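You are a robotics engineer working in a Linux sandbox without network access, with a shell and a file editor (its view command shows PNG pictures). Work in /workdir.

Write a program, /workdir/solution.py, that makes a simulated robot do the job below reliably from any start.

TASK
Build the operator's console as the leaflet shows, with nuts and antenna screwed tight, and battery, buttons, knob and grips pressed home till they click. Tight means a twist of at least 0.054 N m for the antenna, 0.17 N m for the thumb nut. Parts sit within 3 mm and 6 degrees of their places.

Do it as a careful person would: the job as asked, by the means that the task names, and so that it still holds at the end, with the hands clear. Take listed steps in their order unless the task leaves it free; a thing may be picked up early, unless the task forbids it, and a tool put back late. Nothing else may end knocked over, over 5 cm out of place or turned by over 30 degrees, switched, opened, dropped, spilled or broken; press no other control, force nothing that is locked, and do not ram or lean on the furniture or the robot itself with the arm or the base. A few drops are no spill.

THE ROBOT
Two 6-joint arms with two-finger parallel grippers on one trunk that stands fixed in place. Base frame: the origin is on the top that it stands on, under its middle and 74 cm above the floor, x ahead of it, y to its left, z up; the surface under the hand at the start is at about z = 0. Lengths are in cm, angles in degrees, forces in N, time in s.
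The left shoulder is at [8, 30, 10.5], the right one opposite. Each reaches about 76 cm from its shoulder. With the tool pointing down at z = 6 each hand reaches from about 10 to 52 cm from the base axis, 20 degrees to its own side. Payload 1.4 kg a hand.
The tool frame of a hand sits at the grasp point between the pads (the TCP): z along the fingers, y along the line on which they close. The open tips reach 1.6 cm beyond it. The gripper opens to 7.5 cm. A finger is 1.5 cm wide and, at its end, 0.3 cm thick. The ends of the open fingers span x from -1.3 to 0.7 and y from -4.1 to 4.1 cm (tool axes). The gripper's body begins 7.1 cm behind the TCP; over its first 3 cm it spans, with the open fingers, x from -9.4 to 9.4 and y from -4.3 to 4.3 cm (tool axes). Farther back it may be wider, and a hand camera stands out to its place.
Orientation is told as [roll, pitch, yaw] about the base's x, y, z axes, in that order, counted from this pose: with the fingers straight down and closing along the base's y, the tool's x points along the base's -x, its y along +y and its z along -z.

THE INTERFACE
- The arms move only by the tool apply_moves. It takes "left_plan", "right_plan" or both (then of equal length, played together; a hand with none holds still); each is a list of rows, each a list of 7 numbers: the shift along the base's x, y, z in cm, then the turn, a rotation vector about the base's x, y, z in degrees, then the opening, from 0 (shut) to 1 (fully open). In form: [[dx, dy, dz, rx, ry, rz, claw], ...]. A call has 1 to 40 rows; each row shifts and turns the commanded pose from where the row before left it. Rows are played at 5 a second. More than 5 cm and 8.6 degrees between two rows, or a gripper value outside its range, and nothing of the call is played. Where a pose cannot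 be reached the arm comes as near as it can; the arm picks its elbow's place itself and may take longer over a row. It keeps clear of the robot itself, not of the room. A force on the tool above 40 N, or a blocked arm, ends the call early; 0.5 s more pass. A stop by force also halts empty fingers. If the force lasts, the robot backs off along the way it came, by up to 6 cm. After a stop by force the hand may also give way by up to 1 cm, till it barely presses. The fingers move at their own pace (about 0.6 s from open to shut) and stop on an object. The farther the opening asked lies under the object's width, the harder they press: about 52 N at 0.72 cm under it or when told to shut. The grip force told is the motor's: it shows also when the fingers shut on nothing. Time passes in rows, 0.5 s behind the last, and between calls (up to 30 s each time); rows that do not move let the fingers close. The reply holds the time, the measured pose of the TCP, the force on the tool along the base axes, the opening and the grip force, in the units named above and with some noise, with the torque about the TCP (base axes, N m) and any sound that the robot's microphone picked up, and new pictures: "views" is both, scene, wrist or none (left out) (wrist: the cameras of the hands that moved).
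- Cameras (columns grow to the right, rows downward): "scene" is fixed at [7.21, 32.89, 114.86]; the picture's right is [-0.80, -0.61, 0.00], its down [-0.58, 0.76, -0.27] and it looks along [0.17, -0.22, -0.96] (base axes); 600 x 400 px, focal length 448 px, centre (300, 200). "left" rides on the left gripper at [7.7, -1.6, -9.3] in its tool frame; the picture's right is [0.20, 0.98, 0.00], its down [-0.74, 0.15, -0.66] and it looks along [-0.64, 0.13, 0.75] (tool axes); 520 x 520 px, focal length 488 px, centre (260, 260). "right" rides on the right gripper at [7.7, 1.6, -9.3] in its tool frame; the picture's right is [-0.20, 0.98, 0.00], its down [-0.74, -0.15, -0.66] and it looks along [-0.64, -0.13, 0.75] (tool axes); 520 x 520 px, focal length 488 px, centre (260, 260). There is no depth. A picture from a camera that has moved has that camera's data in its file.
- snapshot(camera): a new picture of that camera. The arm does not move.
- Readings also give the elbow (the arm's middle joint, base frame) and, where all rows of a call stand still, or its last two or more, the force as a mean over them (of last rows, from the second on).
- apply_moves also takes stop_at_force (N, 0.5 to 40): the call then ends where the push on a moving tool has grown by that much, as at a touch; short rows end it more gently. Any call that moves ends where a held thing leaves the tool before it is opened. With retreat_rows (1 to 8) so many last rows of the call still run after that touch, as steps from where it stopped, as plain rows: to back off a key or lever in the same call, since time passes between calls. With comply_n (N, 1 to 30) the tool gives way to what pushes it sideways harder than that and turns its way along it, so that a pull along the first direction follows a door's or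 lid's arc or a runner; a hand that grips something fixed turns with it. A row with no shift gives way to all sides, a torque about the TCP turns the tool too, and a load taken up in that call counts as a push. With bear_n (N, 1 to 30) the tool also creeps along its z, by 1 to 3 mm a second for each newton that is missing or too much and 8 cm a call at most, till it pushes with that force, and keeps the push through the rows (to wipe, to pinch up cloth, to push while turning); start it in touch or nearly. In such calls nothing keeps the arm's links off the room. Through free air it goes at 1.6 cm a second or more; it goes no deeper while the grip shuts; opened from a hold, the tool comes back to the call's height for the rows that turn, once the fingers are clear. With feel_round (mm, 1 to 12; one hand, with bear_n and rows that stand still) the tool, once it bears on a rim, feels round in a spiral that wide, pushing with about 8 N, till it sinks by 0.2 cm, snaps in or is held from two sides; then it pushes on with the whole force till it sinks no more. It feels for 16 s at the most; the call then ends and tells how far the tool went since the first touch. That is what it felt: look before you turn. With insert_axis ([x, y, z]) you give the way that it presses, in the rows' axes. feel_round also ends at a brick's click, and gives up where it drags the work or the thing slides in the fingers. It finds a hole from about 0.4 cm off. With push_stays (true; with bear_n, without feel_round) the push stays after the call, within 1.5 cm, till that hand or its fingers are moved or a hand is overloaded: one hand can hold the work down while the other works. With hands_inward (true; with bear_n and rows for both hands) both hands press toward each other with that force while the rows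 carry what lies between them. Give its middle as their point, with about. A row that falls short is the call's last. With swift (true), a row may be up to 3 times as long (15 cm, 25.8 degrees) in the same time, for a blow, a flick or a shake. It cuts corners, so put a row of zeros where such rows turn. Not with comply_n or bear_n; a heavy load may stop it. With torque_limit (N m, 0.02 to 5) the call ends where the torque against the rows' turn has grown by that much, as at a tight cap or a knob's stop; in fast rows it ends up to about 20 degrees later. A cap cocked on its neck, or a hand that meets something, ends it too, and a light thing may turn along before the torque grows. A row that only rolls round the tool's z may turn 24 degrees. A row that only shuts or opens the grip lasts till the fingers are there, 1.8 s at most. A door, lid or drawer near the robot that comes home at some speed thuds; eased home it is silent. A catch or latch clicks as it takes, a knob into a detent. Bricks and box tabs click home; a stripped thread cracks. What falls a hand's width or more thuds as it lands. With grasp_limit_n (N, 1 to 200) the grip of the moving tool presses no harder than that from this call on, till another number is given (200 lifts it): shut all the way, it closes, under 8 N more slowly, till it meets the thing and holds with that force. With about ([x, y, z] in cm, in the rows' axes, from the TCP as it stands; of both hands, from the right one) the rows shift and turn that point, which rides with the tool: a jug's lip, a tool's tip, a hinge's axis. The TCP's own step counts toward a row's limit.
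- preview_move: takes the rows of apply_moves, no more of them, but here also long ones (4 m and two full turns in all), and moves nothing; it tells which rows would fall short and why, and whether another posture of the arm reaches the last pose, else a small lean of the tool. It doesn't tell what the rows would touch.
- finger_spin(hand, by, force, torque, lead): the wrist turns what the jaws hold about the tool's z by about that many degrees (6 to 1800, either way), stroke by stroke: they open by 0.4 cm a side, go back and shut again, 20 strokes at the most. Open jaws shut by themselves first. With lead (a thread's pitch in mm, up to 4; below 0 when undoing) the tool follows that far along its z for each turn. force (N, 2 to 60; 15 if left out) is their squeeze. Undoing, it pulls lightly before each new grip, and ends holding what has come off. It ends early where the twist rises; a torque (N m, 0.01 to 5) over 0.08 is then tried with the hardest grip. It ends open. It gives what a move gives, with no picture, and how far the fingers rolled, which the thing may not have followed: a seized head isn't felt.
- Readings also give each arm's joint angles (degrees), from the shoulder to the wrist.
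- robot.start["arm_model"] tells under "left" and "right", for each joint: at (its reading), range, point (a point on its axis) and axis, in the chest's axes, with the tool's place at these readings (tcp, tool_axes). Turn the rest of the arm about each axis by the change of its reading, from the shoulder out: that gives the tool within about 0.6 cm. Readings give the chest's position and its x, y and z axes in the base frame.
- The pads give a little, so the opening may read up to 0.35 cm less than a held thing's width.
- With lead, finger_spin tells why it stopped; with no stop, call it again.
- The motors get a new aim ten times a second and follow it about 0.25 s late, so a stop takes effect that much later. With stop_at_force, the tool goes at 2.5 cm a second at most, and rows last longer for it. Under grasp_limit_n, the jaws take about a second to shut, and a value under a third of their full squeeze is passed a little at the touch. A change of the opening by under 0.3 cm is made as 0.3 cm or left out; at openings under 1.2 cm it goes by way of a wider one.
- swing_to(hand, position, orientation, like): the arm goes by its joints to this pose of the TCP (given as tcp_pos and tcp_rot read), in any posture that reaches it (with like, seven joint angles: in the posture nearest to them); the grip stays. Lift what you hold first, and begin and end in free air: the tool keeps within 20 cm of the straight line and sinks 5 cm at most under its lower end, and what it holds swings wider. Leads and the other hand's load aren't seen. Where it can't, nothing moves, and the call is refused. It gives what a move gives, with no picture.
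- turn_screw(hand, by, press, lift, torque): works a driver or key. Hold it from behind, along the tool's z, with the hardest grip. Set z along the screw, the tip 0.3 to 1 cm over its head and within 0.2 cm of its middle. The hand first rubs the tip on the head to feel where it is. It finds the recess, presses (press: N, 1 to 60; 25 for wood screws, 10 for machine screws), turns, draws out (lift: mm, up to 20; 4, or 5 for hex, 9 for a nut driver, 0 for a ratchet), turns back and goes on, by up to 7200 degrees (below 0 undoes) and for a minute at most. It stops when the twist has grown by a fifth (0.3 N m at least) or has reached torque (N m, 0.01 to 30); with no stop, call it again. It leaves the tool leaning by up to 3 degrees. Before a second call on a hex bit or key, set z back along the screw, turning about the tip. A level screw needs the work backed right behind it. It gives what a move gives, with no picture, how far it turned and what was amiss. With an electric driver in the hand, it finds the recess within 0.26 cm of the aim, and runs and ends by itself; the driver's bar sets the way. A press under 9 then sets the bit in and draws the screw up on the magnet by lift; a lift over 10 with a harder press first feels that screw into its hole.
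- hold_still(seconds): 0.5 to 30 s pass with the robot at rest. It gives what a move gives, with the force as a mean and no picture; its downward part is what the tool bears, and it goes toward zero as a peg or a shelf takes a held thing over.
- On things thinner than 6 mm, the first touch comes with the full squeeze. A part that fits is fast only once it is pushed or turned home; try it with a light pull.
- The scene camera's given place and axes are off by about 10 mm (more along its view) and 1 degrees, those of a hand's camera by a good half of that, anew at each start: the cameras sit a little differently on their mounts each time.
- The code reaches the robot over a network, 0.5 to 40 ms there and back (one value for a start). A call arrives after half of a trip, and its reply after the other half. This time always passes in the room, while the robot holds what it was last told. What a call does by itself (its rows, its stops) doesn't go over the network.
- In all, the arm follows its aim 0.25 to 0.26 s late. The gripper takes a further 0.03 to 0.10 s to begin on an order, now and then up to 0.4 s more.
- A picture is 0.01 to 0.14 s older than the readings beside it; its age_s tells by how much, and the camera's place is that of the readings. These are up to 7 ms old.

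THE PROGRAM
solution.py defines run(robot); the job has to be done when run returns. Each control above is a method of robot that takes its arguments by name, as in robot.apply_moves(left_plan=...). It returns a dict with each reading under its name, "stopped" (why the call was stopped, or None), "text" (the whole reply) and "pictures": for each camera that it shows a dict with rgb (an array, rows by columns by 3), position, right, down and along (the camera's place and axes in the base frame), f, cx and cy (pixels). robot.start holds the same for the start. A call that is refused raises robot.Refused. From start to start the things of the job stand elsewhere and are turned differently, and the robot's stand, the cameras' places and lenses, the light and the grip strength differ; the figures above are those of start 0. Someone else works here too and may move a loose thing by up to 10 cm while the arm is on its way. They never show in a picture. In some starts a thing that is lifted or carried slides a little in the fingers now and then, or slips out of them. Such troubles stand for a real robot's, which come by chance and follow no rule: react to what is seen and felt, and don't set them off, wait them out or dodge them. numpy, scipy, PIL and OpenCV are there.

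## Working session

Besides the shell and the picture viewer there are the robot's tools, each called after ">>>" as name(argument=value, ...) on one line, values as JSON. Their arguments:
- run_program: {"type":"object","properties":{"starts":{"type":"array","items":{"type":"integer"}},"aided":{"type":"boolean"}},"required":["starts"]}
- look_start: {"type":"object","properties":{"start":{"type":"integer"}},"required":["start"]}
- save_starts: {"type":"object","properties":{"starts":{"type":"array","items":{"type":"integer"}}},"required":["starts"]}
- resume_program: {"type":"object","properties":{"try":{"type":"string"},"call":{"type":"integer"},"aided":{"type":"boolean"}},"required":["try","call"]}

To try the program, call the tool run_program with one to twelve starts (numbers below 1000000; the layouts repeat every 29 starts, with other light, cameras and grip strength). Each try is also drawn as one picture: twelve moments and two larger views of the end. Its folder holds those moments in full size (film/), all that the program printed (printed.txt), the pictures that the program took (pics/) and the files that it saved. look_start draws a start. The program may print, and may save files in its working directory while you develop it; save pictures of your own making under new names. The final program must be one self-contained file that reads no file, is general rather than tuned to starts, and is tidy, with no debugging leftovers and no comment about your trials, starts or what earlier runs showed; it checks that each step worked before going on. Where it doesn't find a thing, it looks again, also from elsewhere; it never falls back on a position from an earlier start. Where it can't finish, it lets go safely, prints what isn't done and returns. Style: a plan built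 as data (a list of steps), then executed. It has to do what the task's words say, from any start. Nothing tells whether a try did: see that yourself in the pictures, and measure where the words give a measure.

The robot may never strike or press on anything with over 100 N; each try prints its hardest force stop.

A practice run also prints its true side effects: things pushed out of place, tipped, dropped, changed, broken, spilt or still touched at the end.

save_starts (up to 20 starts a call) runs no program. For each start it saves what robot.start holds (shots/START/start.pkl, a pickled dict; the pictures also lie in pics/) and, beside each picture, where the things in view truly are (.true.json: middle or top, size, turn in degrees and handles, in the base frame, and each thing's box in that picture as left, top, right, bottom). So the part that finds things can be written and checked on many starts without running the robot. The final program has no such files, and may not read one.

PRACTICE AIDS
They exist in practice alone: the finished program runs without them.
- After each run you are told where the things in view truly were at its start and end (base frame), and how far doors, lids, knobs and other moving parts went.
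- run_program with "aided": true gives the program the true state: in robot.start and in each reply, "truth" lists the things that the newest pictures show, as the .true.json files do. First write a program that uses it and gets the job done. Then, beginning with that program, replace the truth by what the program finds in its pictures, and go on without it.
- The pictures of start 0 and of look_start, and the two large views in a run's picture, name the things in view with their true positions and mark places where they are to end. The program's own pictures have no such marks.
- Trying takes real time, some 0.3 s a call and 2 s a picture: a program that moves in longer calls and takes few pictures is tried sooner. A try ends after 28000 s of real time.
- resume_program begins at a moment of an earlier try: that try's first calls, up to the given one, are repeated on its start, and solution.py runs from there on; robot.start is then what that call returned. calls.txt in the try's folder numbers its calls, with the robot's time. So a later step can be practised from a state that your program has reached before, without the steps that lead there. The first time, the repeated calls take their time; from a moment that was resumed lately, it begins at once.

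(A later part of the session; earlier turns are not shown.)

>>> run_program(starts=[101,103,104,106,114,116,118,119,120,121,123,127], aided=false)

```text
start 101: the program ran to its end; ended at 1800 s after 891 calls; force stops 0; side effects: none; picture: runs/044_start101/film.png
truly, at the start (base frame, cm): circuit board middle [46.6, -8.6, 2.1], turned -88.0 degrees; face panel middle [51.2, 57.7, 1.0], turned -99.0 degrees; radio module middle [31.6, -12.0, 2.3], turned 27.0 degrees; joystick module middle [35.2, 42.7, 3.6], turned -11.0 degrees; dust boot middle [26.5, 46.2, 1.0], turned 96.0 degrees; joystick module middle [18.0, 22.1, 3.6], turned 168.0 degrees; dust boot middle [14.2, 12.6, 1.0], turned -2.0 degrees; battery middle [43.0, 38.3, 1.2], turned -169.0 degrees; antenna middle [38.0, -24.3, 3.1], turned -107.0 degrees; ball grip middle [35.6, 50.3, 1.4], turned 1.0 degrees; thumb nut middle [25.5, 61.8, 0.8], turned 111.0 degrees; ball grip middle [31.7, -21.1, 1.4], turned -101.0 degrees; thumb nut middle [25.4, -1.0, 0.8], turned -112.0 degrees; green button middle [18.0, -17.8, 0.7], turned 90.0 degrees; yellow button middle [17.7, 32.3, 0.7], turned -106.0 degrees; blue button middle [11.8, 0.9, 0.7], turned -51.0 degrees
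truly, at the end (base frame, cm): circuit board middle [31.4, 18.0, 3.3], turned -90.0 degrees; face panel middle [31.5, 17.9, 5.0], turned -90.0 degrees; radio module middle [35.8, 10.2, 3.0], turned 90.0 degrees; joystick module middle [27.5, 26.0, 4.3], turned -90.0 degrees; joystick module middle [27.4, 10.0, 4.3], turned -91.0 degrees; dust boot middle [14.2, 12.6, 1.0], turned -2.0 degrees; antenna middle [41.0, 36.5, 0.6], turned 90.0 degrees; ball grip middle [35.6, 50.3, 1.4], turned 1.0 degrees; thumb nut middle [32.0, 7.2, 5.1], turned 4.0 degrees; ball grip middle [31.7, -21.1, 1.4], turned -101.0 degrees; thumb nut middle [32.1, 28.8, 5.1], turned -82.0 degrees; green button middle [18.0, -17.8, 0.7], turned 90.0 degrees; yellow button middle [17.7, 32.3, 0.7], turned -106.0 degrees; blue button middle [11.8, 0.9, 0.7], turned -51.0 degrees; white button middle [17.0, 45.1, 0.7], turned -108.0 degrees; dial knob middle [31.6, 37.2, 0.9], turned -148.0 degrees
step 8 RuntimeError('dev time limit')
cpu 176

start 103: the program ran to its end; ended at 1791 s after 1081 calls; force stops 0; side effects: none; picture: runs/044_start103/film.png
truly, at the start (base frame, cm): circuit board middle [48.4, -4.2, 2.1], turned 33.0 degrees; face panel middle [43.9, 49.5, 1.0], turned -97.0 degrees; radio module middle [23.5, -5.8, 2.3], turned 92.0 degrees; joystick module middle [19.0, 57.5, 3.6], turned -176.0 degrees; dust boot middle [31.3, 45.1, 1.0], turned -82.0 degrees; joystick module middle [15.5, 16.7, 3.6], turned 50.0 degrees; dust boot middle [35.5, -0.2, 1.0], turned 73.0 degrees; battery middle [48.7, 25.4, 1.2], turned 107.0 degrees; antenna middle [33.0, -23.3, 3.1], turned -72.0 degrees; ball grip middle [25.6, 46.7, 1.4], turned -6.0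 degrees; thumb nut middle [45.2, 12.7, 0.8], turned 62.0 degrees; ball grip middle [6.4, -10.7, 1.4], turned 129.0 degrees; thumb nut middle [30.2, -3.6, 0.8], turned 105.0 degrees; green button middle [20.7, 0.9, 0.7], turned 30.0 degrees; yellow button middle [53.3, 15.3, 0.7], turned -148.0 degrees; blue button middle [52.2, 8.3, 0.7], turned 48.0 degrees
truly, at the end (base frame, cm): face panel middle [31.5, 17.9, 5.0], turned -91.0 degrees; radio module middle [35.9, 10.2, 3.0], turned 89.0 degrees; dust boot middle [27.6, 26.1, 5.4], turned -143.0 degrees; dust boot middle [27.5, 10.1, 5.4], turned 53.0 degrees; antenna middle [35.9, 10.2, 7.6], turned 29.0 degrees; ball grip middle [27.6, 26.0, 8.4], turned -147.0 degrees; thumb nut middle [32.1, 7.2, 5.1], turned 26.0 degrees; ball grip middle [27.5, 10.1, 8.4], turned 92.0 degrees; thumb nut middle [32.2, 28.8, 5.1], turned 145.0 degrees; green button middle [27.2, 22.1, 5.3], turned -131.0 degrees; yellow button middle [27.2, 19.4, 5.3], turned 1.0 degrees; blue button middle [27.2, 16.7, 5.3], turned 78.0 degrees; white button middle [27.2, 14.0, 5.3], turned -87.0 degrees; dial knob middle [36.0, 20.8, 5.4], turned 36.0 degrees; stop button middle [35.9, 15.4, 5.8], turned -174.0 degrees; console case middle [31.5, 18.0, 2.7], turned -90.0 degrees
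cpu 154

start 104: the program ran to its end; ended at 1853 s after 1109 calls; force stops 0; side effects: none; picture: runs/044_start104/film.png
truly, at the start (base frame, cm): circuit board middle [44.1, -35.5, 2.1], turned -53.0 degrees; face panel middle [46.8, 17.9, 1.0], turned -93.0 degrees; radio module middle [29.5, -28.8, 2.3], turned -17.0 degrees; joystick module middle [32.6, 16.7, 3.6], turned -111.0 degrees; dust boot middle [13.1, 23.8, 1.0], turned -137.0 degrees; joystick module middle [8.5, -44.3, 3.6], turned 61.0 degrees; dust boot middle [16.4, -43.0, 1.0], turned -129.0 degrees; battery middle [31.1, 27.8, 1.2], turned -140.0 degrees; antenna middle [44.0, -52.7, 3.1], turned -92.0 degrees; ball grip middle [10.5, 4.4, 1.4], turned 88.0 degrees; thumb nut middle [36.5, 34.1, 0.8], turned 37.0 degrees; ball grip middle [30.1, -54.7, 1.4], turned 151.0 degrees; thumb nut middle [47.3, -21.8, 0.8], turned -3.0 degrees; green button middle [14.3, -13.8, 0.7], turned -120.0 degrees; yellow button middle [44.8, -14.0, 0.7], turned -107.0 degrees; blue button middle [16.4, -22.4, 0.7], turned 33.0 degrees
truly, at the end (base frame, cm): face panel middle [31.6, -12.0, 5.0], turned -90.0 degrees; dust boot middle [27.5, -19.9, 5.4], turned 157.0 degrees; dust boot middle [27.5, -4.0, 5.4], turned 154.0 degrees; antenna middle [35.9, -19.8, 7.6], turned 164.0 degrees; ball grip middle [27.5, -19.9, 8.4], turned -25.0 degrees; thumb nut middle [32.1, -22.8, 5.1], turned -25.0 degrees; ball grip middle [27.5, -4.0, 8.4], turned 73.0 degrees; thumb nut middle [32.1, -1.2, 5.1], turned -149.0 degrees; green button middle [27.2, -7.9, 5.3], turned -45.0 degrees; yellow button middle [27.2, -10.6, 5.3], turned -132.0 degrees; blue button middle [27.2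, -13.3, 5.3], turned -118.0 degrees; white button middle [27.2, -16.0, 5.3], turned 162.0 degrees; dial knob middle [36.0, -9.1, 5.4], turned 17.0 degrees; stop button middle [35.9, -14.5, 5.8], turned 27.0 degrees; console case middle [31.5, -12.0, 2.7], turned -90.0 degrees
cpu 149

start 106: the program ran to its end; ended at 1798 s after 1039 calls; force stops 0; side effects: none; picture: runs/044_start106/film.png
truly, at the start (base frame, cm): circuit board middle [42.9, -33.2, 2.1], turned -90.0 degrees; face panel middle [45.4, 21.8, 1.0], turned -96.0 degrees; radio module middle [43.6, 1.2, 2.3], turned 95.0 degrees; joystick module middle [19.8, 20.8, 3.6], turned 90.0 degrees; dust boot middle [12.1, -4.8, 1.0], turned -131.0 degrees; joystick module middle [10.6, -50.5, 3.6], turned -10.0 degrees; dust boot middle [42.9, -24.0, 1.0], turned 145.0 degrees; battery middle [47.9, -4.9, 1.2], turned -146.0 degrees; antenna middle [39.0, -48.6, 3.1], turned -119.0 degrees; ball grip middle [33.1, 7.7, 1.4], turned -87.0 degrees; thumb nut middle [18.5, -21.4, 0.8], turned 78.0 degrees; ball grip middle [48.1, -12.9, 1.4], turned -1.0 degrees; thumb nut middle [13.3, -20.5, 0.8], turned -174.0 degrees; green button middle [33.8, -63.4, 0.7], turned -9.0 degrees; yellow button middle [24.8, 10.8, 0.7], turned 56.0 degrees; blue button middle [26.3, -32.0, 0.7], turned 33.0 degrees
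truly, at the end (base frame, cm): face panel middle [31.5, -12.0, 5.0], turned -90.0 degrees; radio module middle [36.0, -19.7, 3.0], turned -91.0 degrees; dust boot middle [27.5, -3.9, 5.4], turned 129.0 degrees; dust boot middle [27.6, -20.0, 5.4], turned -139.0 degrees; antenna middle [36.0, -19.7, 7.6], turned 125.0 degrees; ball grip middle [27.5, -3.9, 8.4], turned 117.0 degrees; thumb nut middle [32.1, -1.1, 5.1], turned -163.0 degrees; ball grip middle [27.6, -20.0, 8.4], turned -92.0 degrees; thumb nut middle [32.2, -22.7, 5.1], turned -76.0 degrees; green button middle [27.2, -7.9, 5.3], turned -118.0 degrees; yellow button middle [27.2, -10.6, 5.3], turned 32.0 degrees; blue button middle [27.2, -13.3, 5.3], turned -47.0 degrees; white button middle [27.2, -16.0, 5.3], turned 154.0 degrees; dial knob middle [36.0, -9.1, 5.4], turned 61.0 degrees; stop button middle [35.9, -14.5, 5.8], turned -61.0 degrees; console case middle [31.6, -11.9, 2.7], turned -90.0 degrees
cpu 170

start 114: the program ran to its end; ended at 1617 s after 990 calls; force stops 0; side effects: none; picture: runs/044_start114/film.png
truly, at the start (base frame, cm): circuit board middle [43.0, -6.6, 2.1], turned -89.0 degrees; face panel middle [46.1, 47.8, 1.0], turned -89.0 degrees; radio module middle [44.6, 16.0, 2.3], turned -154.0 degrees; joystick module middle [16.6, 48.5, 3.6], turned -51.0 degrees; joystick module middle [30.5, -3.9, 3.6], turned -162.0 degrees; dust boot middle [14.4, -5.9, 1.0], turned -174.0 degrees; battery middle [50.7, 6.2, 1.2], turned 163.0 degrees; antenna middle [33.6, -8.7, 3.1], turned -99.0 degrees; ball grip middle [19.2, 18.4, 1.4], turned -4.0 degrees; thumb nut middle [51.0, 22.4, 0.8], turned -45.0 degrees; ball grip middle [18.9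, -28.2, 1.4], turned -47.0 degrees; thumb nut middle [46.0, 25.9, 0.8], turned -142.0 degrees; green button middle [10.9, 18.1, 0.7], turned -75.0 degrees; yellow button middle [17.0, 13.3, 0.7], turned -75.0 degrees; blue button middle [21.1, 11.6, 0.7], turned 103.0 degrees; white button middle [17.5, 24.5, 0.7], turned 15.0 degrees
truly, at the end (base frame, cm): face panel middle [31.7, 17.9, 5.0], turned -90.0 degrees; dust boot middle [27.6, 26.0, 5.4], turned 127.0 degrees; dust boot middle [27.6, 10.0, 5.4], turned 22.0 degrees; antenna middle [36.0, 10.2, 7.6], turned -77.0 degrees; ball grip middle [27.6, 26.0, 8.4], turned 61.0 degrees; thumb nut middle [32.2, 7.2, 5.1], turned -120.0 degrees; ball grip middle [27.6, 10.0, 8.4], turned -49.0 degrees; thumb nut middle [32.2, 28.8, 5.1], turned -167.0 degrees; green button middle [27.3, 22.0, 5.3], turned 75.0 degrees; yellow button middle [27.3, 19.3, 5.3], turned -62.0 degrees; blue button middle [27.4, 16.6, 5.3], turned 151.0 degrees; white button middle [27.4, 13.9, 5.3], turned -100.0 degrees; dial knob middle [36.1, 20.8, 5.4], turned -64.0 degrees; stop button middle [36.1, 15.4, 5.8], turned -125.0 degrees; console case middle [31.6, 18.0, 2.7], turned -90.0 degrees; short post middle [28.3, -69.5, 2.5], turned -90.0 degrees
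cpu 129

start 116: the program ran to its end; ended at 1759 s after 1034 calls; force stops 0; side effects: none; picture: runs/044_start116/film.png
truly, at the start (base frame, cm): circuit board middle [48.1, -9.4, 2.1], turned -73.0 degrees; face panel middle [47.7, 41.0, 1.0], turned -90.0 degrees; radio module middle [17.2, -5.1, 2.3], turned 30.0 degrees; joystick module middle [48.4, 11.2, 3.6], turned 26.0 degrees; dust boot middle [30.9, 40.1, 1.0], turned 146.0 degrees; joystick module middle [26.7, -15.0, 3.6], turned -139.0 degrees; dust boot middle [24.0, -35.3, 1.0], turned -17.0 degrees; battery middle [45.8, 3.3, 1.2], turned 7.0 degrees; antenna middle [39.6, -35.9, 3.1], turned -120.0 degrees; ball grip middle [31.5, 55.7, 1.4], turned -33.0 degrees; thumb nut middle [13.8, 39.5, 0.8], turned -20.0 degrees; ball grip middle [18.8, -29.1, 1.4], turned -98.0 degrees; thumb nut middle [15.3, 4.2, 0.8], turned -105.0 degrees; green button middle [45.6, -41.1, 0.7], turned -24.0 degrees; yellow button middle [15.1, 34.9, 0.7], turned -12.0 degrees; blue button middle [53.6, 8.9, 0.7], turned 172.0 degrees
truly, at the end (base frame, cm): face panel middle [31.7, 7.9, 5.0], turned -90.0 degrees; radio module middle [36.0, 0.2, 3.0], turned 88.0 degrees; dust boot middle [27.7, 16.1, 5.4], turned -78.0 degrees; dust boot middle [27.6, 0.0, 5.4], turned -109.0 degrees; antenna middle [36.0, 0.2, 7.6], turned 131.0 degrees; ball grip middle [27.7, 16.1, 8.4], turned -34.0 degrees; thumb nut middle [32.2, -2.8, 5.1], turned 33.0 degrees; ball grip middle [27.6, 0.0, 8.4], turned -124.0 degrees; thumb nut middle [32.3, 18.8, 5.1], turned -33.0 degrees; green button middle [27.4, 12.1, 5.3], turned 76.0 degrees; yellow button middle [27.4, 9.4, 5.3], turned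 -79.0 degrees; blue button middle [27.4, 6.7, 5.3], turned -24.0 degrees; white button middle [27.3, 4.0, 5.3], turned 73.0 degrees; dial knob middle [36.2, 10.8, 5.4], turned -131.0 degrees; stop button middle [36.1, 5.4, 5.8], turned -106.0 degrees; console case middle [31.7, 8.0, 2.7], turned -90.0 degrees
cpu 122

start 118: the program ran to its end; ended at 1778 s after 1054 calls; force stops 0; side effects: none; picture: runs/044_start118/film.png
truly, at the start (base frame, cm): circuit board middle [44.8, -34.6, 2.1], turned -178.0 degrees; face panel middle [39.9, 17.9, 1.0], turned -91.0 degrees; radio module middle [46.9, -11.4, 2.3], turned 149.0 degrees; joystick module middle [17.7, 3.5, 3.6], turned 87.0 degrees; dust boot middle [27.0, 16.9, 1.0], turned 179.0 degrees; joystick module middle [11.7, -14.4, 3.6], turned 76.0 degrees; dust boot middle [15.4, -44.0, 1.0], turned -16.0 degrees; battery middle [49.0, -5.1, 1.2], turned -34.0 degrees; antenna middle [30.3, -54.1, 3.1], turned -51.0 degrees; ball grip middle [10.0, 15.2, 1.4], turned 27.0 degrees; thumb nut middle [20.5, -17.5, 0.8], turned 102.0 degrees; green button middle [32.5, -30.1, 0.7], turned 108.0 degrees; yellow button middle [27.8, 4.4, 0.7], turned -60.0 degrees; blue button middle [49.6, -19.3, 0.7], turned -1.0 degrees; white button middle [20.3, -4.4, 0.7], turned -31.0 degrees; dial knob middle [23.4, 4.1, 0.9], turned -166.0 degrees
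truly, at the end (base frame, cm): circuit board middle [31.6, -12.0, 3.3], turned -89.0 degrees; face panel middle [31.6, -12.0, 5.0], turned -89.0 degrees; radio module middle [36.2, -19.7, 3.0], turned -90.0 degrees; dust boot middle [27.9, -20.0, 5.4], turned 127.0 degrees; joystick module middle [27.8, -20.1, 4.3], turned 91.0 degrees; dust boot middle [27.5, -4.0, 5.4], turned -126.0 degrees; antenna middle [36.2, -19.7, 7.6], turned 21.0 degrees; ball grip middle [27.8, -20.1, 8.4], turned 175.0 degrees; thumb nut middle [32.1, -1.2, 5.1], turned 92.0 degrees; ball grip middle [27.5, -4.0, 8.4], turned -112.0 degrees; thumb nut middle [32.4, -22.8, 5.1], turned 120.0 degrees; green button middle [27.3, -8.0, 5.3], turned 110.0 degrees; yellow button middle [27.3, -10.7, 5.3], turned -109.0 degrees; blue button middle [27.4, -13.4, 5.3], turned 23.0 degrees; white button middle [27.4, -16.1, 5.3], turned -79.0 degrees; dial knob middle [36.1, -9.1, 5.4], turned 179.0 degrees
cpu 150

start 119: the program ran to its end; ended at 1910 s after 1149 calls; force stops 0; side effects: none; picture: runs/044_start119/film.png
truly, at the start (base frame, cm): circuit board middle [47.7, -34.7, 2.1], turned -102.0 degrees; face panel middle [57.4, 24.9, 1.0], turned 19.0 degrees; radio module middle [45.8, -9.6, 2.3], turned 56.0 degrees; joystick module middle [30.3, 18.0, 3.6], turned 24.0 degrees; dust boot middle [49.9, -2.4, 1.0], turned 6.0 degrees; joystick module middle [12.4, -49.5, 3.6], turned 110.0 degrees; dust boot middle [16.7, -17.3, 1.0], turned -115.0 degrees; antenna middle [42.1, -49.1, 3.1], turned -115.0 degrees; ball grip middle [22.7, 21.8, 1.4], turned -12.0 degrees; thumb nut middle [17.5, -6.1, 0.8], turned -4.0 degrees; ball grip middle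 [44.9, -58.5, 1.4], turned 9.0 degrees; thumb nut middle [53.0, -22.7, 0.8], turned 166.0 degrees; green button middle [14.7, -30.9, 0.7], turned -49.0 degrees; yellow button middle [44.9, 1.9, 0.7], turned 97.0 degrees; blue button middle [29.7, -38.8, 0.7], turned 28.0 degrees; stop button middle [31.1, -33.0, 1.2], turned 122.0 degrees
truly, at the end (base frame, cm): face panel middle [31.6, -12.1, 5.0], turned -90.0 degrees; dust boot middle [27.5, -20.0, 5.4], turned -7.0 degrees; dust boot middle [27.5, -4.0, 5.4], turned 62.0 degrees; antenna middle [35.9, -19.8, 7.6], turned 132.0 degrees; ball grip middle [27.5, -4.0, 8.4], turned 113.0 degrees; thumb nut middle [32.1, -1.2, 5.1], turned 149.0 degrees; ball grip middle [27.5, -20.0, 8.4], turned -115.0 degrees; thumb nut middle [32.1, -22.8, 5.1], turned -44.0 degrees; green button middle [27.2, -8.0, 5.3], turned 150.0 degrees; yellow button middle [27.2, -10.7, 5.3], turned -105.0 degrees; blue button middle [27.2, -13.4, 5.3], turned 59.0 degrees; white button middle [27.2, -16.1, 5.3], turned -166.0 degrees; dial knob middle [36.0, -9.2, 5.4], turned -7.0 degrees; stop button middle [35.9, -14.6, 5.8], turned 171.0 degrees; console case middle [31.5, -12.0, 2.7], turned -90.0 degrees
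cpu 166

start 120: the program ran to its end; ended at 1974 s after 1113 calls; force stops 0; side effects: none; picture: runs/044_start120/film.png
truly, at the start (base frame, cm): circuit board middle [48.1, -26.0, 2.1], turned -68.0 degrees; face panel middle [46.7, 25.9, 1.0], turned -95.0 degrees; radio module middle [52.6, 6.9, 2.3], turned -101.0 degrees; dust boot middle [17.4, 20.3, 1.0], turned -105.0 degrees; joystick module middle [47.1, -1.9, 3.6], turned 27.0 degrees; dust boot middle [22.8, -51.4, 1.0], turned -90.0 degrees; battery middle [42.5, -11.6, 1.2], turned -100.0 degrees; antenna middle [39.5, -38.3, 3.1], turned -103.0 degrees; ball grip middle [10.7, 16.7, 1.4], turned -177.0 degrees; thumb nut middle [29.9, 25.8, 0.8], turned 19.0 degrees; ball grip middle [10.8, -16.7, 1.4], turned 10.0 degrees; thumb nut middle [18.6, 0.2, 0.8], turned -55.0 degrees; green button middle [34.1, -21.8, 0.7], turned 77.0 degrees; yellow button middle [20.7, 25.7, 0.7], turned 92.0 degrees; blue button middle [27.1, -54.7, 0.7], turned 163.0 degrees; dial knob middle [18.6, 11.8, 0.9], turned -166.0 degrees
truly, at the end (base frame, cm): face panel middle [31.6, -2.1, 5.0], turned -90.0 degrees; radio module middle [36.1, -9.9, 3.0], turned -91.0 degrees; dust boot middle [27.6, 5.9, 5.4], turned 65.0 degrees; dust boot middle [27.6, -10.1, 5.4], turned 1.0 degrees; antenna middle [36.1, -9.9, 7.6], turned 18.0 degrees; ball grip middle [27.6, 5.9, 8.4], turned 148.0 degrees; thumb nut middle [32.3, 8.7, 5.1], turned 14.0 degrees; ball grip middle [27.6, -10.1, 8.4], turned 32.0 degrees; thumb nut middle [32.3, -12.9, 5.1], turned -127.0 degrees; green button middle [27.4, 2.0, 5.3], turned 104.0 degrees; yellow button middle [27.4, -0.7, 5.3], turned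 -57.0 degrees; blue button middle [27.4, -3.4, 5.3], turned -125.0 degrees; white button middle [27.3, -6.1, 5.3], turned 157.0 degrees; dial knob middle [36.2, 0.7, 5.4], turned -84.0 degrees; stop button middle [36.1, -4.7, 5.8], turned 164.0 degrees; tennis ball middle [50.3, -44.4, 3.7], turned 61.0 degrees
cpu 167

start 121: the program ran to its end; ended at 1711 s after 1028 calls; force stops 0; side effects: none; picture: runs/044_start121/film.png
truly, at the start (base frame, cm): circuit board middle [38.7, -10.1, 2.1], turned 1.0 degrees; face panel middle [43.7, 46.6, 1.0], turned -88.0 degrees; radio module middle [25.2, -1.4, 2.3], turned -1.0 degrees; joystick module middle [18.0, 33.7, 3.6], turned 86.0 degrees; joystick module middle [47.8, -0.1, 3.6], turned 161.0 degrees; dust boot middle [19.4, -24.6, 1.0], turned 129.0 degrees; battery middle [48.5, 17.3, 1.2], turned -3.0 degrees; antenna middle [53.3, -10.4, 3.1], turned -106.0 degrees; ball grip middle [44.8, 30.0, 1.4], turned 172.0 degrees; thumb nut middle [17.0, 40.0, 0.8], turned -82.0 degrees; ball grip middle [32.6, 1.9, 1.4], turned -7.0 degrees; thumb nut middle [13.1, -15.8, 0.8], turned 115.0 degrees; green button middle [31.0, -26.9, 0.7], turned 8.0 degrees; yellow button middle [32.1, 42.9, 0.7], turned -86.0 degrees; blue button middle [48.0, 8.0, 0.7], turned 180.0 degrees; white button middle [31.6, 54.9, 0.7], turned -91.0 degrees
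truly, at the end (base frame, cm): face panel middle [31.6, 17.9, 5.0], turned -90.0 degrees; radio module middle [36.0, 10.2, 3.0], turned -91.0 degrees; dust boot middle [27.5, 26.0, 5.4], turned -146.0 degrees; dust boot middle [27.6, 10.0, 5.4], turned -172.0 degrees; antenna middle [36.0, 10.2, 7.6], turned -48.0 degrees; ball grip middle [27.5, 26.0, 8.4], turned -102.0 degrees; thumb nut middle [32.1, 28.8, 5.1], turned -80.0 degrees; ball grip middle [27.5, 10.0, 8.4], turned 24.0 degrees; thumb nut middle [32.2, 7.2, 5.1], turned 138.0 degrees; green button middle [27.2, 22.0, 5.3], turned 135.0 degrees; yellow button middle [27.2, 19.3, 5.3], turned -114.0 degrees; blue button middle [27.2, 16.6, 5.3], turned -162.0 degrees; white button middle [27.2, 13.9, 5.3], turned -144.0 degrees; dial knob middle [36.0, 20.8, 5.4], turned -8.0 degrees; stop button middle [35.9, 15.4, 5.8], turned -43.0 degrees; console case middle [31.6, 18.0, 2.7], turned -90.0 degrees
cpu 135

start 123: the program ran to its end; ended at 1899 s after 1109 calls; force stops 0; side effects: none; picture: runs/044_start123/film.png
truly, at the start (base frame, cm): circuit board middle [31.1, -39.8, 2.1], turned 4.0 degrees; face panel middle [45.2, 17.2, 1.0], turned -86.0 degrees; radio module middle [42.3, -29.5, 2.3], turned -42.0 degrees; joystick module middle [19.5, 14.4, 3.6], turned 158.0 degrees; dust boot middle [18.6, -4.0, 1.0], turned -45.0 degrees; joystick module middle [44.5, -38.0, 3.6], turned 18.0 degrees; dust boot middle [46.6, -12.6, 1.0], turned 141.0 degrees; battery middle [48.8, -0.8, 1.2], turned 128.0 degrees; antenna middle [40.2, -53.0, 3.1], turned -80.0 degrees; ball grip middle [9.4, 15.1, 1.4], turned 142.0 degrees; thumb nut middle [23.8, 5.0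, 0.8], turned -33.0 degrees; ball grip middle [20.8, -53.3, 1.4], turned 179.0 degrees; thumb nut middle [51.5, -20.1, 0.8], turned 5.0 degrees; green button middle [12.6, -39.1, 0.7], turned -142.0 degrees; yellow button middle [31.7, 27.3, 0.7], turned 150.0 degrees; blue button middle [39.4, -60.5, 0.7], turned 145.0 degrees
truly, at the end (base frame, cm): face panel middle [31.6, -12.0, 5.0], turned -89.0 degrees; radio module middle [36.1, -19.7, 3.0], turned 89.0 degrees; dust boot middle [27.5, -3.9, 5.4], turned 107.0 degrees; joystick module middle [27.5, -4.0, 4.3], turned 91.0 degrees; dust boot middle [27.7, -19.9, 5.4], turned 159.0 degrees; antenna middle [36.1, -19.7, 7.6], turned 167.0 degrees; ball grip middle [27.7, -19.9, 8.4], turned 74.0 degrees; thumb nut middle [32.2, -1.1, 5.1], turned -53.0 degrees; ball grip middle [27.5, -4.0, 8.4], turned 47.0 degrees; thumb nut middle [32.4, -22.7, 5.1], turned -160.0 degrees; green button middle [27.3, -8.0, 5.3], turned 138.0 degrees; yellow button middle [27.3, -10.7, 5.3], turned 69.0 degrees; blue button middle [27.4, -13.4, 5.3], turned -143.0 degrees; white button middle [27.4, -16.1, 5.3], turned -156.0 degrees; dial knob middle [36.1, -9.1, 5.4], turned -116.0 degrees; stop button middle [36.1, -14.5, 5.8], turned 26.0 degrees
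cpu 141

start 127: the program ran to its end; ended at 1981 s after 1285 calls; force stops 0; side effects: none; picture: runs/044_start127/film.png
truly, at the start (base frame, cm): circuit board middle [40.0, -19.2, 2.1], turned 83.0 degrees; face panel middle [47.9, 41.2, 1.0], turned -132.0 degrees; radio module middle [47.3, -5.9, 2.3], turned 153.0 degrees; dust boot middle [46.9, 21.2, 1.0], turned 143.0 degrees; dust boot middle [12.3, -23.5, 1.0], turned -81.0 degrees; battery middle [40.9, 8.6, 1.2], turned 178.0 degrees; antenna middle [28.1, -36.2, 3.1], turned -107.0 degrees; ball grip middle [24.8, 28.3, 1.4], turned -102.0 degrees; thumb nut middle [2.9, 17.3, 0.8], turned 128.0 degrees; ball grip middle [33.1, -41.8, 1.4], turned 8.0 degrees; thumb nut middle [28.1, -23.2, 0.8], turned 10.0 degrees; green button middle [29.5, -17.1, 0.7], turned -161.0 degrees; yellow button middle [30.5, 19.5, 0.7], turned 86.0 degrees; blue button middle [14.9, -32.7, 0.7], turned 23.0 degrees; white button middle [15.6, 42.7, 0.7], turned -172.0 degrees; dial knob middle [28.3, 23.8, 0.9], turned 96.0 degrees
truly, at the end (base frame, cm): face panel middle [26.6, 2.9, 5.0], turned -90.0 degrees; dust boot middle [22.5, 11.1, 5.4], turned -56.0 degrees; dust boot middle [22.4, -5.0, 5.4], turned -137.0 degrees; antenna middle [30.9, -4.8, 7.6], turned 100.0 degrees; ball grip middle [22.5, 11.0, 8.4], turned -142.0 degrees; thumb nut middle [27.1, -7.8, 5.1], turned -38.0 degrees; ball grip middle [22.5, -5.0, 8.4], turned 178.0 degrees; thumb nut middle [27.2, 13.8, 5.1], turned -160.0 degrees; green button middle [22.3, 7.1, 5.3], turned 63.0 degrees; yellow button middle [22.2, 4.4, 5.3], turned -98.0 degrees; blue button middle [22.2, 1.7, 5.3], turned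 -103.0 degrees; white button middle [22.2, -1.0, 5.3], turned -10.0 degrees; dial knob middle [31.0, 5.8, 5.4], turned 111.0 degrees; stop button middle [30.9, 0.4, 5.8], turned -125.0 degrees; console case middle [26.5, 3.0, 2.7], turned -90.0 degrees; tennis ball middle [56.4, -27.6, 3.7], turned 69.0 degrees
cpu 160
```

```bash
cd /workdir; for d in runs/044_start*; do echo "$d DONE $(grep -c ' DONE' $d/notes.txt) snaps $(grep -c 'snap' $d/notes.txt) troubles $(grep -c TROUBLE $d/notes.txt): $(grep TROUBLE $d/notes.txt | cut -c1-90 | head -6 | tr '\n' '|')"; done; grep -n "CHECKPOINT 8" runs/044_start101/notes.txt; awk '/CHECKPOINT 8/{f=1} f' runs/044_start101/notes.txt | grep -E "PLAN|INSPECT|TROUBLE|TEXT|GRIP|SUNK|STOPPED|SLID" | cut -c1-230 | head -70
```

```text
runs/044_start101 DONE 8 snaps 1 troubles 4: [650 1144s] TROUBLE the fingers have missed the antenna|[655 1153s] TROUBLE the antenna is not where it was|[790 1534s] TROUBLE the antenna cannot be brought to its place|[887 1778s] TROUBLE the antenna cannot be brought to its place|
runs/044_start103 DONE 19 snaps 9 troubles 2: [183 342s] TROUBLE stopped in row 5 (left hand): the held thing left the tool; the command|[1035 1695s] TROUBLE there is no free way for the arm|
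runs/044_start104 DONE 19 snaps 9 troubles 1: [1079 1788s] TROUBLE there is no free way for the arm|
runs/044_start106 DONE 19 snaps 9 troubles 1: [114 257s] TROUBLE the radio module is not where it was|
runs/044_start114 DONE 19 snaps 9 troubles 0: 
runs/044_start116 DONE 19 snaps 9 troubles 0: 
runs/044_start118 DONE 19 snaps 9 troubles 1: [228 409s] TROUBLE stopped in row 5 (right hand): the held thing left the tool; the comman|
runs/044_start119 DONE 19 snaps 9 troubles 2: [1051 1653s] TROUBLE the ball grip does not click|[1115 1826s] TROUBLE the ball grip is not where it was|
runs/044_start120 DONE 19 snaps 9 troubles 3: [206 410s] TROUBLE the fingers have not taken the face panel properly|[435 787s] TROUBLE stopped in row 8 (right hand): the held thing left the tool; the comman|[628 1136s] TROUBLE stopped in row 19 (right hand): the held thing left the tool; the comm|
runs/044_start121 DONE 19 snaps 9 troubles 0: 
runs/044_start123 DONE 19 snaps 9 troubles 1: [888 1490s] TROUBLE stopped in row 24 (right hand): the held thing left the tool; the comm|
runs/044_start127 DONE 19 snaps 9 troubles 0: 
1735:[575 995s] CHECKPOINT 8 call 575
[575 995s] PLAN antenna 11.52 right [ 38.2  -24.73] lean [-0. -0.] [21.  0.] 1.80
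[582 1008s] GRIP antenna right opening 1.25 pad in part [ 0.01 -0.01  1.2 ] off [  -0.01    0.01    0.     -0.14    0.24 -105.62]
[589 1024s] PLAN antenna 4.83 left [20.95 -0.23] lean [-0. -0.] None 1.80
[598 1046s] GRIP antenna left opening 1.25 pad in part [0.08 0.01 1.2 ] off [-0.06 -0.05  0.    0.12 -0.38 44.69]
[603 1060s] SUNK antenna 0.55 below entry 0.08 [ 0.59 -0.01  0.72 -0.03  0.25  0.5 ]
[615 1076s] SUNK antenna 0 below entry 0.07 [-0.01 -0.08  0.73 -0.12  1.67  2.35]
[624 1102s] SUNK antenna 0 below entry 1.10 [-1.32  0.59 -0.3   1.75  2.53  0.09]
[650 1144s] TROUBLE the fingers have missed the antenna
[653 1148s] PLAN antenna 6.06 left [36.16  9.91] lean [-0. -0.] None 1.80
[655 1153s] TROUBLE the antenna is not where it was
[692 1292s] INSPECT antenna [  34.46   13.97 -153.27] r1 tilt 93 yaw -158 [ 9. 42.  0.] opp 2 r0 tilt 0 yaw -58 [4. 8. 1.] opp 12
[692 1292s] PLAN antenna inf left [36.71 15.31] lean [87. -0.] None 1.80
[696 1311s] INSPECT antenna [  34.18   13.57 -171.99] r1 tilt 93 yaw -163 [17.  9. 42.] opp 2 r0 tilt 0 yaw 31 [2. 8. 2.] opp 9
[696 1311s] PLAN antenna 66.02 left [37.51 13.97] lean [-68.   0.] [39.   40.96] 1.00
[704 1324s] GRIP antenna left opening 0.94 pad in part [-0.55  0.04  4.64] off [ 0.03 -0.04 -0.12 -0.05 -0.79 -0.08]
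[705 1328s] SLID 6.51 4.22 [ 0.03  0.05 -0.01  0.58 -3.1  -1.8 ]
[713 1354s] INSPECT antenna [  35.96   39.38 -160.05] r1 tilt 93 yaw -162 [37. 45. 50.] opp 11 r0 tilt 0 yaw 142 [5. 0. 1.] opp 4
[713 1354s] PLAN antenna 60.77 left [38.99 40.19] lean [-68.   0.] [44.48 37.44] 1.80
[722 1368s] GRIP antenna left opening 0.94 pad in part [-0.55 -0.03  4.41] off [-0.19  0.02 -0.04 -0.2  -0.34 -0.37]
[723 1371s] SLID 6.51 4.40 [-0.16  0.03  0.    0.77  0.16  1.27]
[731 1396s] INSPECT antenna [  41.55   35.63 -178.76] r1 tilt 93 yaw -170 [10. 41. 36.] opp 7 r0 tilt 0 yaw 19 [4. 0. 0.] opp 4
[731 1396s] PLAN antenna 62.60 left [44.55 35.94] lean [-77.   0.] [40.53 37.34] 1.80
[737 1406s] GRIP antenna left opening 0.94 pad in part [-0.42  0.02  4.67] off [ 0.08 -0.02 -0.06 -0.09 -0.18 -0.54]
[746 1435s] INSPECT antenna [  37.31   36.99 -168.54] r1 tilt 93 yaw -168 [47. 43. 56.] opp 10 r0 tilt 0 yaw -32 [5. 0. 0.] opp 5
[746 1435s] PLAN antenna 62.43 left [40.31 37.81] lean [-77.   0.] [39.   41.07] 1.80
[752 1446s] GRIP antenna left opening 0.95 pad in part [-0.4  -0.01  4.56] off [-0.03  0.01 -0.02 -0.16 -0.04 -0.37]
[761 1474s] INSPECT antenna [  36.     40.28 -159.8 ] r1 tilt 93 yaw -156 [43. 54. 46.] opp 10 r0 tilt 0 yaw 132 [6. 0. 1.] opp 7
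[761 1474s] PLAN antenna 60.69 left [38.93 41.49] lean [-68.   0.] [39.   40.96] 1.80
[767 1484s] GRIP antenna left opening 0.94 pad in part [-0.42 -0.01  4.5 ] off [-0.06  0.01  0.04 -0.27 -0.19 -1.13]
[776 1513s] INSPECT antenna [  35.57   40.36 -159.2 ] r1 tilt 93 yaw -155 [43. 53. 52.] opp 9 r0 tilt 0 yaw 16 [5. 0. 1.] opp 4
[776 1513s] PLAN antenna 60.72 left [38.46 41.59] lean [-68.   0.] [39.   40.96] 1.80
[784 1525s] GRIP antenna left opening 0.94 pad in part [-0.44 -0.03  4.47] off [-0.1   0.02  0.04 -0.39 -0.14 -0.26]
[790 1534s] TROUBLE the antenna cannot be brought to its place
[794 1557s] INSPECT antenna [  36.25   40.1  -169.67] r1 tilt 93 yaw -169 [48. 53. 53.] opp 10 r0 tilt 0 yaw 161 [7. 0. 1.] opp 6
[794 1557s] PLAN antenna 60.37 left [39.27 40.77] lean [-68.   0.] [44.48 37.44] 1.80
[803 1570s] GRIP antenna left opening 0.94 pad in part [-0.34  0.01  4.62] off [ 0.08 -0.01  0.08 -0.19  0.05  0.24]
[804 1573s] SLID 6.51 2.61 [ 0.11 -0.    0.01 -0.1  -2.04  1.23]
[812 1599s] INSPECT antenna [  41.06   37.21 -163.95] r1 tilt 93 yaw -170 [10. 47. 52.] opp 8 r0 tilt 0 yaw -3 [4. 0. 1.] opp 5
[812 1599s] PLAN antenna 61.60 left [44.15 37.52] lean [-68.   0.] [44.48 37.44] 1.80
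[818 1610s] GRIP antenna left opening 0.95 pad in part [-0.44  0.01  4.57] off [-0.   -0.02  0.   -0.15 -0.18 -0.37]
[827 1638s] INSPECT antenna [  41.08   36.67 -162.56] r1 tilt 93 yaw -169 [ 9. 45. 52.] opp 10 r0 tilt 0 yaw 179 [6. 0. 1.] opp 5
[827 1638s] PLAN antenna 62.48 left [44.19 37.02] lean [-77.   0.] [44.53 37.34] 1.80
[833 1649s] GRIP antenna left opening 0.95 pad in part [-0.39  0.02  4.59] off [ 0.01 -0.03 -0.02 -0.23 -0.22 -0.71]
[842 1677s] INSPECT antenna [  41.49   36.63 -174.81] r1 tilt 93 yaw -172 [14. 12. 51.] opp 9 r0 tilt 0 yaw 112 [4. 0. 0.] opp 4
[842 1677s] PLAN antenna 62.48 left [44.49 36.82] lean [-77.   0.] [44.53 37.34] 1.80
[848 1688s] GRIP antenna left opening 0.95 pad in part [-0.51  0.02  4.64] off [ 0.04 -0.02 -0.14 -0.12 -0.33 -0.74]
[857 1716s] INSPECT antenna [  41.55   37.17 -163.84] r1 tilt 93 yaw -170 [13. 46. 52.] opp 11 r0 tilt 0 yaw 69 [5. 0. 1.] opp 5
[857 1716s] PLAN antenna 62.28 left [44.61 37.56] lean [-68.   0.] [44.48 37.44] 1.80
[863 1727s] GRIP antenna left opening 0.95 pad in part [-0.54  0.02  4.61] off [-0.   -0.02 -0.11 -0.04 -0.14 -0.41]
[872 1756s] INSPECT antenna [  40.96   36.85 -168.63] r1 tilt 93 yaw -170 [12. 49. 53.] opp 11 r0 tilt 0 yaw -73 [5. 0. 0.] opp 4
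[872 1756s] PLAN antenna 62.48 left [44.08 37.07] lean [-77.   0.] [44.53 37.34] 1.80
[881 1769s] GRIP antenna left opening 0.95 pad in part [-0.38  0.02  4.56] off [-0.01 -0.03 -0.   -0.32 -0.73 -0.35]
[887 1778s] TROUBLE the antenna cannot be brought to its place
[891 1800s] INSPECT antenna [  41.34   36.66 -168.77] r1 tilt 93 yaw -171 [14. 43. 51.] opp 8 r0 tilt 0 yaw 67 [5. 0. 0.] opp 5
[891 1800s] PLAN antenna 62.48 left [44.51 36.85] lean [-77.   0.] [44.53 37.34] 1.80
    if not job.install(PLAN[n]):
```

```bash
cd /workdir; awk '/^\[598 /{f=1} /^\[656 /{f=0} f' runs/044_start101/notes.txt | grep -v "^\[.*\] *track\|blob" | cut -c1-250 | head -120
```

```text
[598 1046s] GRIP antenna left opening 1.25 pad in part [0.08 0.01 1.2 ] off [-0.06 -0.05  0.    0.12 -0.38 44.69]
[598 1046s] LOOK left [20.86 -0.2   2.2 ] seen ['antenna']
[599 1055s]     late [-0.12 -0.25  0.59  0.53 -0.35  0.19] way [-1  1  1 -1  1  1]
[599 1055s]   held 1 edges 0.67 like 0.51 surprise 0.60 [ 0.02 -0.01  0.01 -0.05  0.45  0.  ]
[599 1055s]   held 4 edges 0.67 like 0.51 surprise 0.32 [ 0.05 -0.   -0.05 -0.08  0.76 -0.06]
[599 1055s] LOOK left [36.21 10.09  9.37] seen ['face panel', 'thumb nut', 'circuit board', 'joystick module']
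[599 1055s]   home 3.56 over 1.87 tilt 3.45
[600 1057s]     late [ 0.   -0.   -0.01 -0.14 -0.   -0.  ] way [ 1  1  1 -1 -1  1]
[601 1057s]   held 1 edges 0.73 like 0.53 surprise 0.43 [-0.02 -0.01  0.05 -0.02  0.6   0.01]
[601 1057s]   held 4 edges 0.73 like 0.53 surprise 0.23 [-0.05 -0.01  0.11 -0.05  0.34  0.03]
[601 1057s] LOOK left [35.82 10.05  8.03] seen ['face panel', 'thumb nut', 'circuit board', 'joystick module']
[601 1057s]   home 1.30 over 0.54 tilt 0.26
[602 1059s]     late [-0.    1.38  0.    0.    0.   -0.  ] way [0 1 0 0 0 0]
[603 1060s]   held 1 edges 0.73 like 0.52 surprise 0.42 [ 0.01 -0.    0.02  0.01  0.49 -0.  ]
[603 1060s]   held 4 edges 0.74 like 0.52 surprise 0.05 [0.01 0.   0.01 0.03 0.61 0.04]
[603 1060s] LOOK left [35.76 10.    7.42] seen ['face panel', 'thumb nut', 'case']
[603 1060s] SUNK antenna 0.55 below entry 0.08 [ 0.59 -0.01  0.72 -0.03  0.25  0.5 ]
[604 1062s]     late [ 0.    0.16 -0.    0.    0.    0.  ] way [ 0 -1  0  0  0  0]
[604 1062s]   home 5.49 over 0.56 tilt 0.37
[605 1062s]   held 1 edges 0.69 like 0.52 surprise 0.38 [ 0.   -0.    0.03 -0.05  0.54  0.  ]
[605 1062s]   held 4 edges 0.67 like 0.51 surprise 0.04 [-0.   -0.01  0.04 -0.11  0.47  0.02]
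[605 1062s] LOOK left [35.71  9.92  8.02] seen ['joystick module']
[605 1062s]   home 4.47 over 0.55 tilt 0.40
[605 1062s]    trim [-0.23 -4.46 -0.  ]
[606 1064s]     late [ 0.    0.   -0.   -0.25  0.31  0.  ] way [ 0  0  0 -1 -1  0]
[606 1064s]    trim [-1.46 -0.43 -0.  ]
[607 1066s]     late [0.   0.   0.   0.18 0.   0.  ] way [ 0  0  0  1 -1  0]
[607 1066s]    trim [-0.85  0.42 -0.  ]
[608 1067s]     late [ 0.    0.    0.   -0.22  0.    0.  ] way [0 0 0 1 0 0]
[608 1067s]    trim [ 0.72 -0.24 -0.  ]
[609 1069s]     late [ 0.    0.   -0.    0.17  0.    0.  ] way [ 0  0  0 -1  0  0]
[610 1069s]   held 1 edges 0.69 like 0.53 surprise 0.46 [-0.01 -0.    0.06  0.01  0.4   0.  ]
[610 1069s]   held 4 edges 0.70 like 0.54 surprise 0.23 [-0.04 -0.01  0.12 -0.02  0.12 -0.03]
[610 1069s] LOOK left [35.64  9.56  8.15] seen ['joystick module']
[610 1069s]   home 0.98 over 0.68 tilt 1.65
[610 1069s]    trim [ 0.87 -0.44 -0.  ]
[611 1071s]     late [0.   0.   0.   0.32 0.   0.  ] way [ 0  0  0 -1  0  0]
[611 1071s]    trim [ 1.21 -0.61 -0.  ]
[612 1073s]     late [ 0.    0.   -0.   -0.03  0.    0.  ] way [ 0  0  0 -1  0  0]
[612 1073s]    trim [ 0.14 -0.06 -0.  ]
[613 1073s]   held 1 edges 0.67 like 0.53 surprise 0.42 [-0.01 -0.    0.05 -0.    0.47 -0.  ]
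[613 1073s]   held 4 edges 0.67 like 0.53 surprise 0.06 [-0.02 -0.    0.07  0.05  0.47 -0.  ]
[613 1073s] LOOK left [35.71  9.53  8.14] seen ['joystick module']
[613 1073s]   home 0.18 over 0.67 tilt 1.69
[614 1076s]     late [0.   1.39 0.   0.   0.   0.  ] way [0 1 0 0 0 0]
[615 1076s]   held 1 edges 0.64 like 0.53 surprise 0.40 [-0.   -0.    0.04 -0.04  0.59 -0.  ]
[615 1076s]   held 4 edges 0.66 like 0.53 surprise 0.52 [ 0.07  0.   -0.08 -0.04  0.82 -0.  ]
[615 1076s] LOOK left [35.77  9.5   7.4 ] seen ['joystick module']
[615 1076s] SUNK antenna 0 below entry 0.07 [-0.01 -0.08  0.73 -0.12  1.67  2.35]
[616 1080s]    wiggle 0 [-0.01 -0.12  0.03]
[617 1084s]    wiggle 1 [-0.03 -0.14  0.02]
[618 1087s]    wiggle 2 [-0.01 -0.18 -0.03]
[619 1090s]    wiggle 3 [ 0.02 -0.21 -0.03]
[620 1094s]    wiggle 4 [ 0.06 -0.25 -0.01]
[621 1097s]    wiggle 5 [ 0.1  -0.31 -0.01]
[622 1100s]    wiggle 6 [-0.48 -0.39 -0.82]
[624 1102s]   held 1 edges 0.70 like 0.51 surprise 0.65 [-0.01 -0.01  0.05 -0.19  0.45 -0.  ]
[624 1102s]   held 4 edges 0.68 like 0.52 surprise 0.27 [-0.04 -0.02  0.1  -0.3   0.36 -0.01]
[624 1102s] LOOK left [34.93  8.94  6.37] seen ['case', 'thumb nut', 'circuit board']
[624 1102s] SUNK antenna 0 below entry 1.10 [-1.32  0.59 -0.3   1.75  2.53  0.09]
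[626 1105s]     late [-0.   -0.01 -0.07 -0.14  0.    0.74] way [ 1  1 -1  1  1 -1]
[626 1105s] SPUN 12.00 twist 0.00 0.05 [-2.9, 1.5, -0.5] pad 5.40
[627 1106s]     late [ 0.08  0.17  0.2  -0.15  0.15  0.72] way [ 1  1 -1  1  1 -1]
[627 1106s] SPUN 24.00 twist -0.01 0.04 [-2.5, 1.5, -1.3] pad 5.40
[628 1107s]     late [ 0.26  0.02 -0.05 -0.18  0.29  0.33] way [ 1  1 -1  1  1 -1]
[628 1107s] SPUN 36.00 twist -0.02 0.03 [-3.2, 2.1, -0.9] pad 5.42
[629 1108s]     late [ 0.21  0.16  0.14 -0.18  0.11  0.59] way [ 1  1 -1  1  1 -1]
[629 1108s] SPUN 48.00 twist -0.03 0.02 [-4.0, 1.9, -1.6] pad 5.42
[630 1109s]     late [-0.02 -0.13 -0.29 -0.42  0.06  0.71] way [ 1  1 -1  1  1 -1]
[630 1109s] SPUN 60.00 twist 0.01 0.06 [-3.9, 3.5, -1.0] pad 5.42
[631 1110s]     late [ 0.04  0.27  0.33 -0.    0.24  0.74] way [ 1  1 -1  1  1 -1]
[631 1110s] SPUN 72.00 twist -0.02 0.03 [-2.9, 1.7, -1.0] pad 5.42
[632 1112s]     late [ 0.13  0.05  0.01 -0.    0.32  0.63] way [ 1  1 -1  1  1 -1]
[632 1112s] SPUN 84.00 twist 0.00 0.05 [-2.9, 2.2, 0.5] pad 5.41
[633 1113s]     late [ 0.06 -0.   -0.24 -0.    0.08  0.49] way [ 1  1 -1 -1  1 -1]
[633 1113s] SPUN 96.00 twist 0.01 0.06 [-3.9, 2.0, 0.3] pad 5.39
[634 1114s]     late [-0.09  0.    0.45  0.   -0.11  0.62] way [ 1 -1  1 -1  1 -1]
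[634 1114s] SPUN 108.00 twist 0.00 0.05 [3.6, -2.9, 0.6] pad 5.39
[635 1115s]     late [-0.06  0.02  0.17 -0.2  -0.    0.76] way [ 1 -1  1 -1  1 -1]
[635 1115s] SPUN 120.00 twist -0.03 0.02 [3.7, -2.4, 0.7] pad 5.38
[636 1116s]     late [-0.09  0.03  0.12 -0.26 -0.    0.57] way [ 1 -1  1 -1  1 -1]
[636 1116s] SPUN 132.00 twist -0.03 0.02 [3.0, -3.0, 0.6] pad 5.36
[637 1117s]     late [ 0.1   0.25  0.43 -0.12  0.    0.56] way [ 1 -1  1 -1  1 -1]
[637 1117s] SPUN 144.00 twist -0.01 0.04 [2.9, -3.0, 0.6] pad 5.34
[638 1118s]     late [ 0.11  0.01  0.03 -0.23 -0.    0.82] way [ 1 -1  1 -1  1 -1]
[638 1118s] SPUN 156.00 twist -0.02 0.03 [2.9, -2.1, 0.9] pad 5.34
[639 1119s]     late [0.08 0.18 0.23 0.06 0.   0.56] way [ 1 -1  1 -1  0 -1]
[639 1119s] SPUN 168.00 twist 0.01 0.06 [3.6, -1.8, 0.4] pad 5.33
[640 1120s]     late [ 0.    0.13  0.13  0.05 -0.    0.84] way [ 1 -1  1 -1 -1 -1]
[640 1120s] SPUN 180.00 twist 0.01 0.06 [2.8, -2.2, 1.0] pad 5.32
[641 1122s]     late [ 0.   -0.16 -0.23 -0.2  -0.    0.71] way [ 1 -1  1 -1 -1 -1]
[641 1122s] SPUN 192.00 twist 0.01 0.06 [2.6, -2.7, 1.2] pad 5.32
[642 1123s]     late [ 0.    0.06  0.11  0.03 -0.    0.7 ] way [ 0 -1  1 -1 -1 -1]
[642 1123s] SPUN 204.00 twist -0.04 0.01 [3.0, -1.7, 0.8] pad 5.34
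[643 1124s]     late [-0.    0.07  0.15  0.07 -0.    0.69] way [-1 -1  1 -1 -1 -1]
[643 1124s] SPUN 216.00 twist -0.02 0.03 [1.6, -3.1, 0.6] pad 5.35
[644 1125s]     late [-0.   -0.02 -0.11 -0.24  0.    0.46] way [-1 -1  1 -1  1 -1]
[644 1125s] SPUN 222.00 twist -0.02 0.03 [1.8, -2.3, 0.5] pad 5.31
[644 1125s] STROKE 222.00 4.14 -0.02
[647 1135s]     late [ 0.12  0.19  0.3  -0.01 -0.56  0.49] way [ 1 -1  1 -1 -1  1]
[647 1135s] LOOK left [36.35  9.8   7.01] seen ['face panel', 'case', 'thumb nut', 'circuit board']
[647 1135s] SPUN back [ 0.22 -0.09  0.31] rest 4.50
[647 1135s] GAUGE antenna edges 0.12 like 0.34 surprise 3.55 share 0.98 [-0.01  0.01 -0.33 -2.61 -1.56 -0.09]
[648 1137s]     late [-0.   -0.05 -0.    0.    0.   -0.  ] way [0 1 0 0 0 0]
[648 1137s]    settle -0.09
[648 1137s]    trim [-1.5   1.29  0.  ]
[649 1138s]     late [ 0.    0.   -0.    0.14  0.    0.  ] way [0 0 0 1 0 0]
[649 1138s]    trim [-0.23  0.63 -0.  ]
[650 1144s] SPUN grip [ 0.56 -0.17 -0.08] 1.67
[650 1144s] TROUBLE the fingers have missed the antenna
[653 1148s]     late [-0.   -0.57  0.36 -0.06  0.   -0.  ] way [-1 -1 -1  1  0 -1]
[653 1148s] LOOK left [36.68  9.85 13.29] seen ['face panel', 'thumb nut', 'circuit board', 'joystick module', 'yellow button']
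[653 1148s] PLAN antenna 6.06 left [36.16  9.91] lean [-0. -0.] None 1.80
[654 1151s]     late [-0.1   0.    0.1  -0.19 -0.12  0.04] way [-1 -1  1 -1 -1 -1]
[654 1151s] LOOK left [36.33  9.86 13.23] seen ['face panel', 'thumb nut', 'circuit board', 'joystick module', 'joystick module']
[655 1153s]     late [-0.    0.    0.37  0.21 -0.    0.  ] way [ 1 -1  1 -1  1  0]
[655 1153s] LOOK left [36.23  9.86 10.84] seen ['face panel', 'thumb nut', 'circuit board', 'joystick module']
[655 1153s] TROUBLE the antenna is not where it was
```

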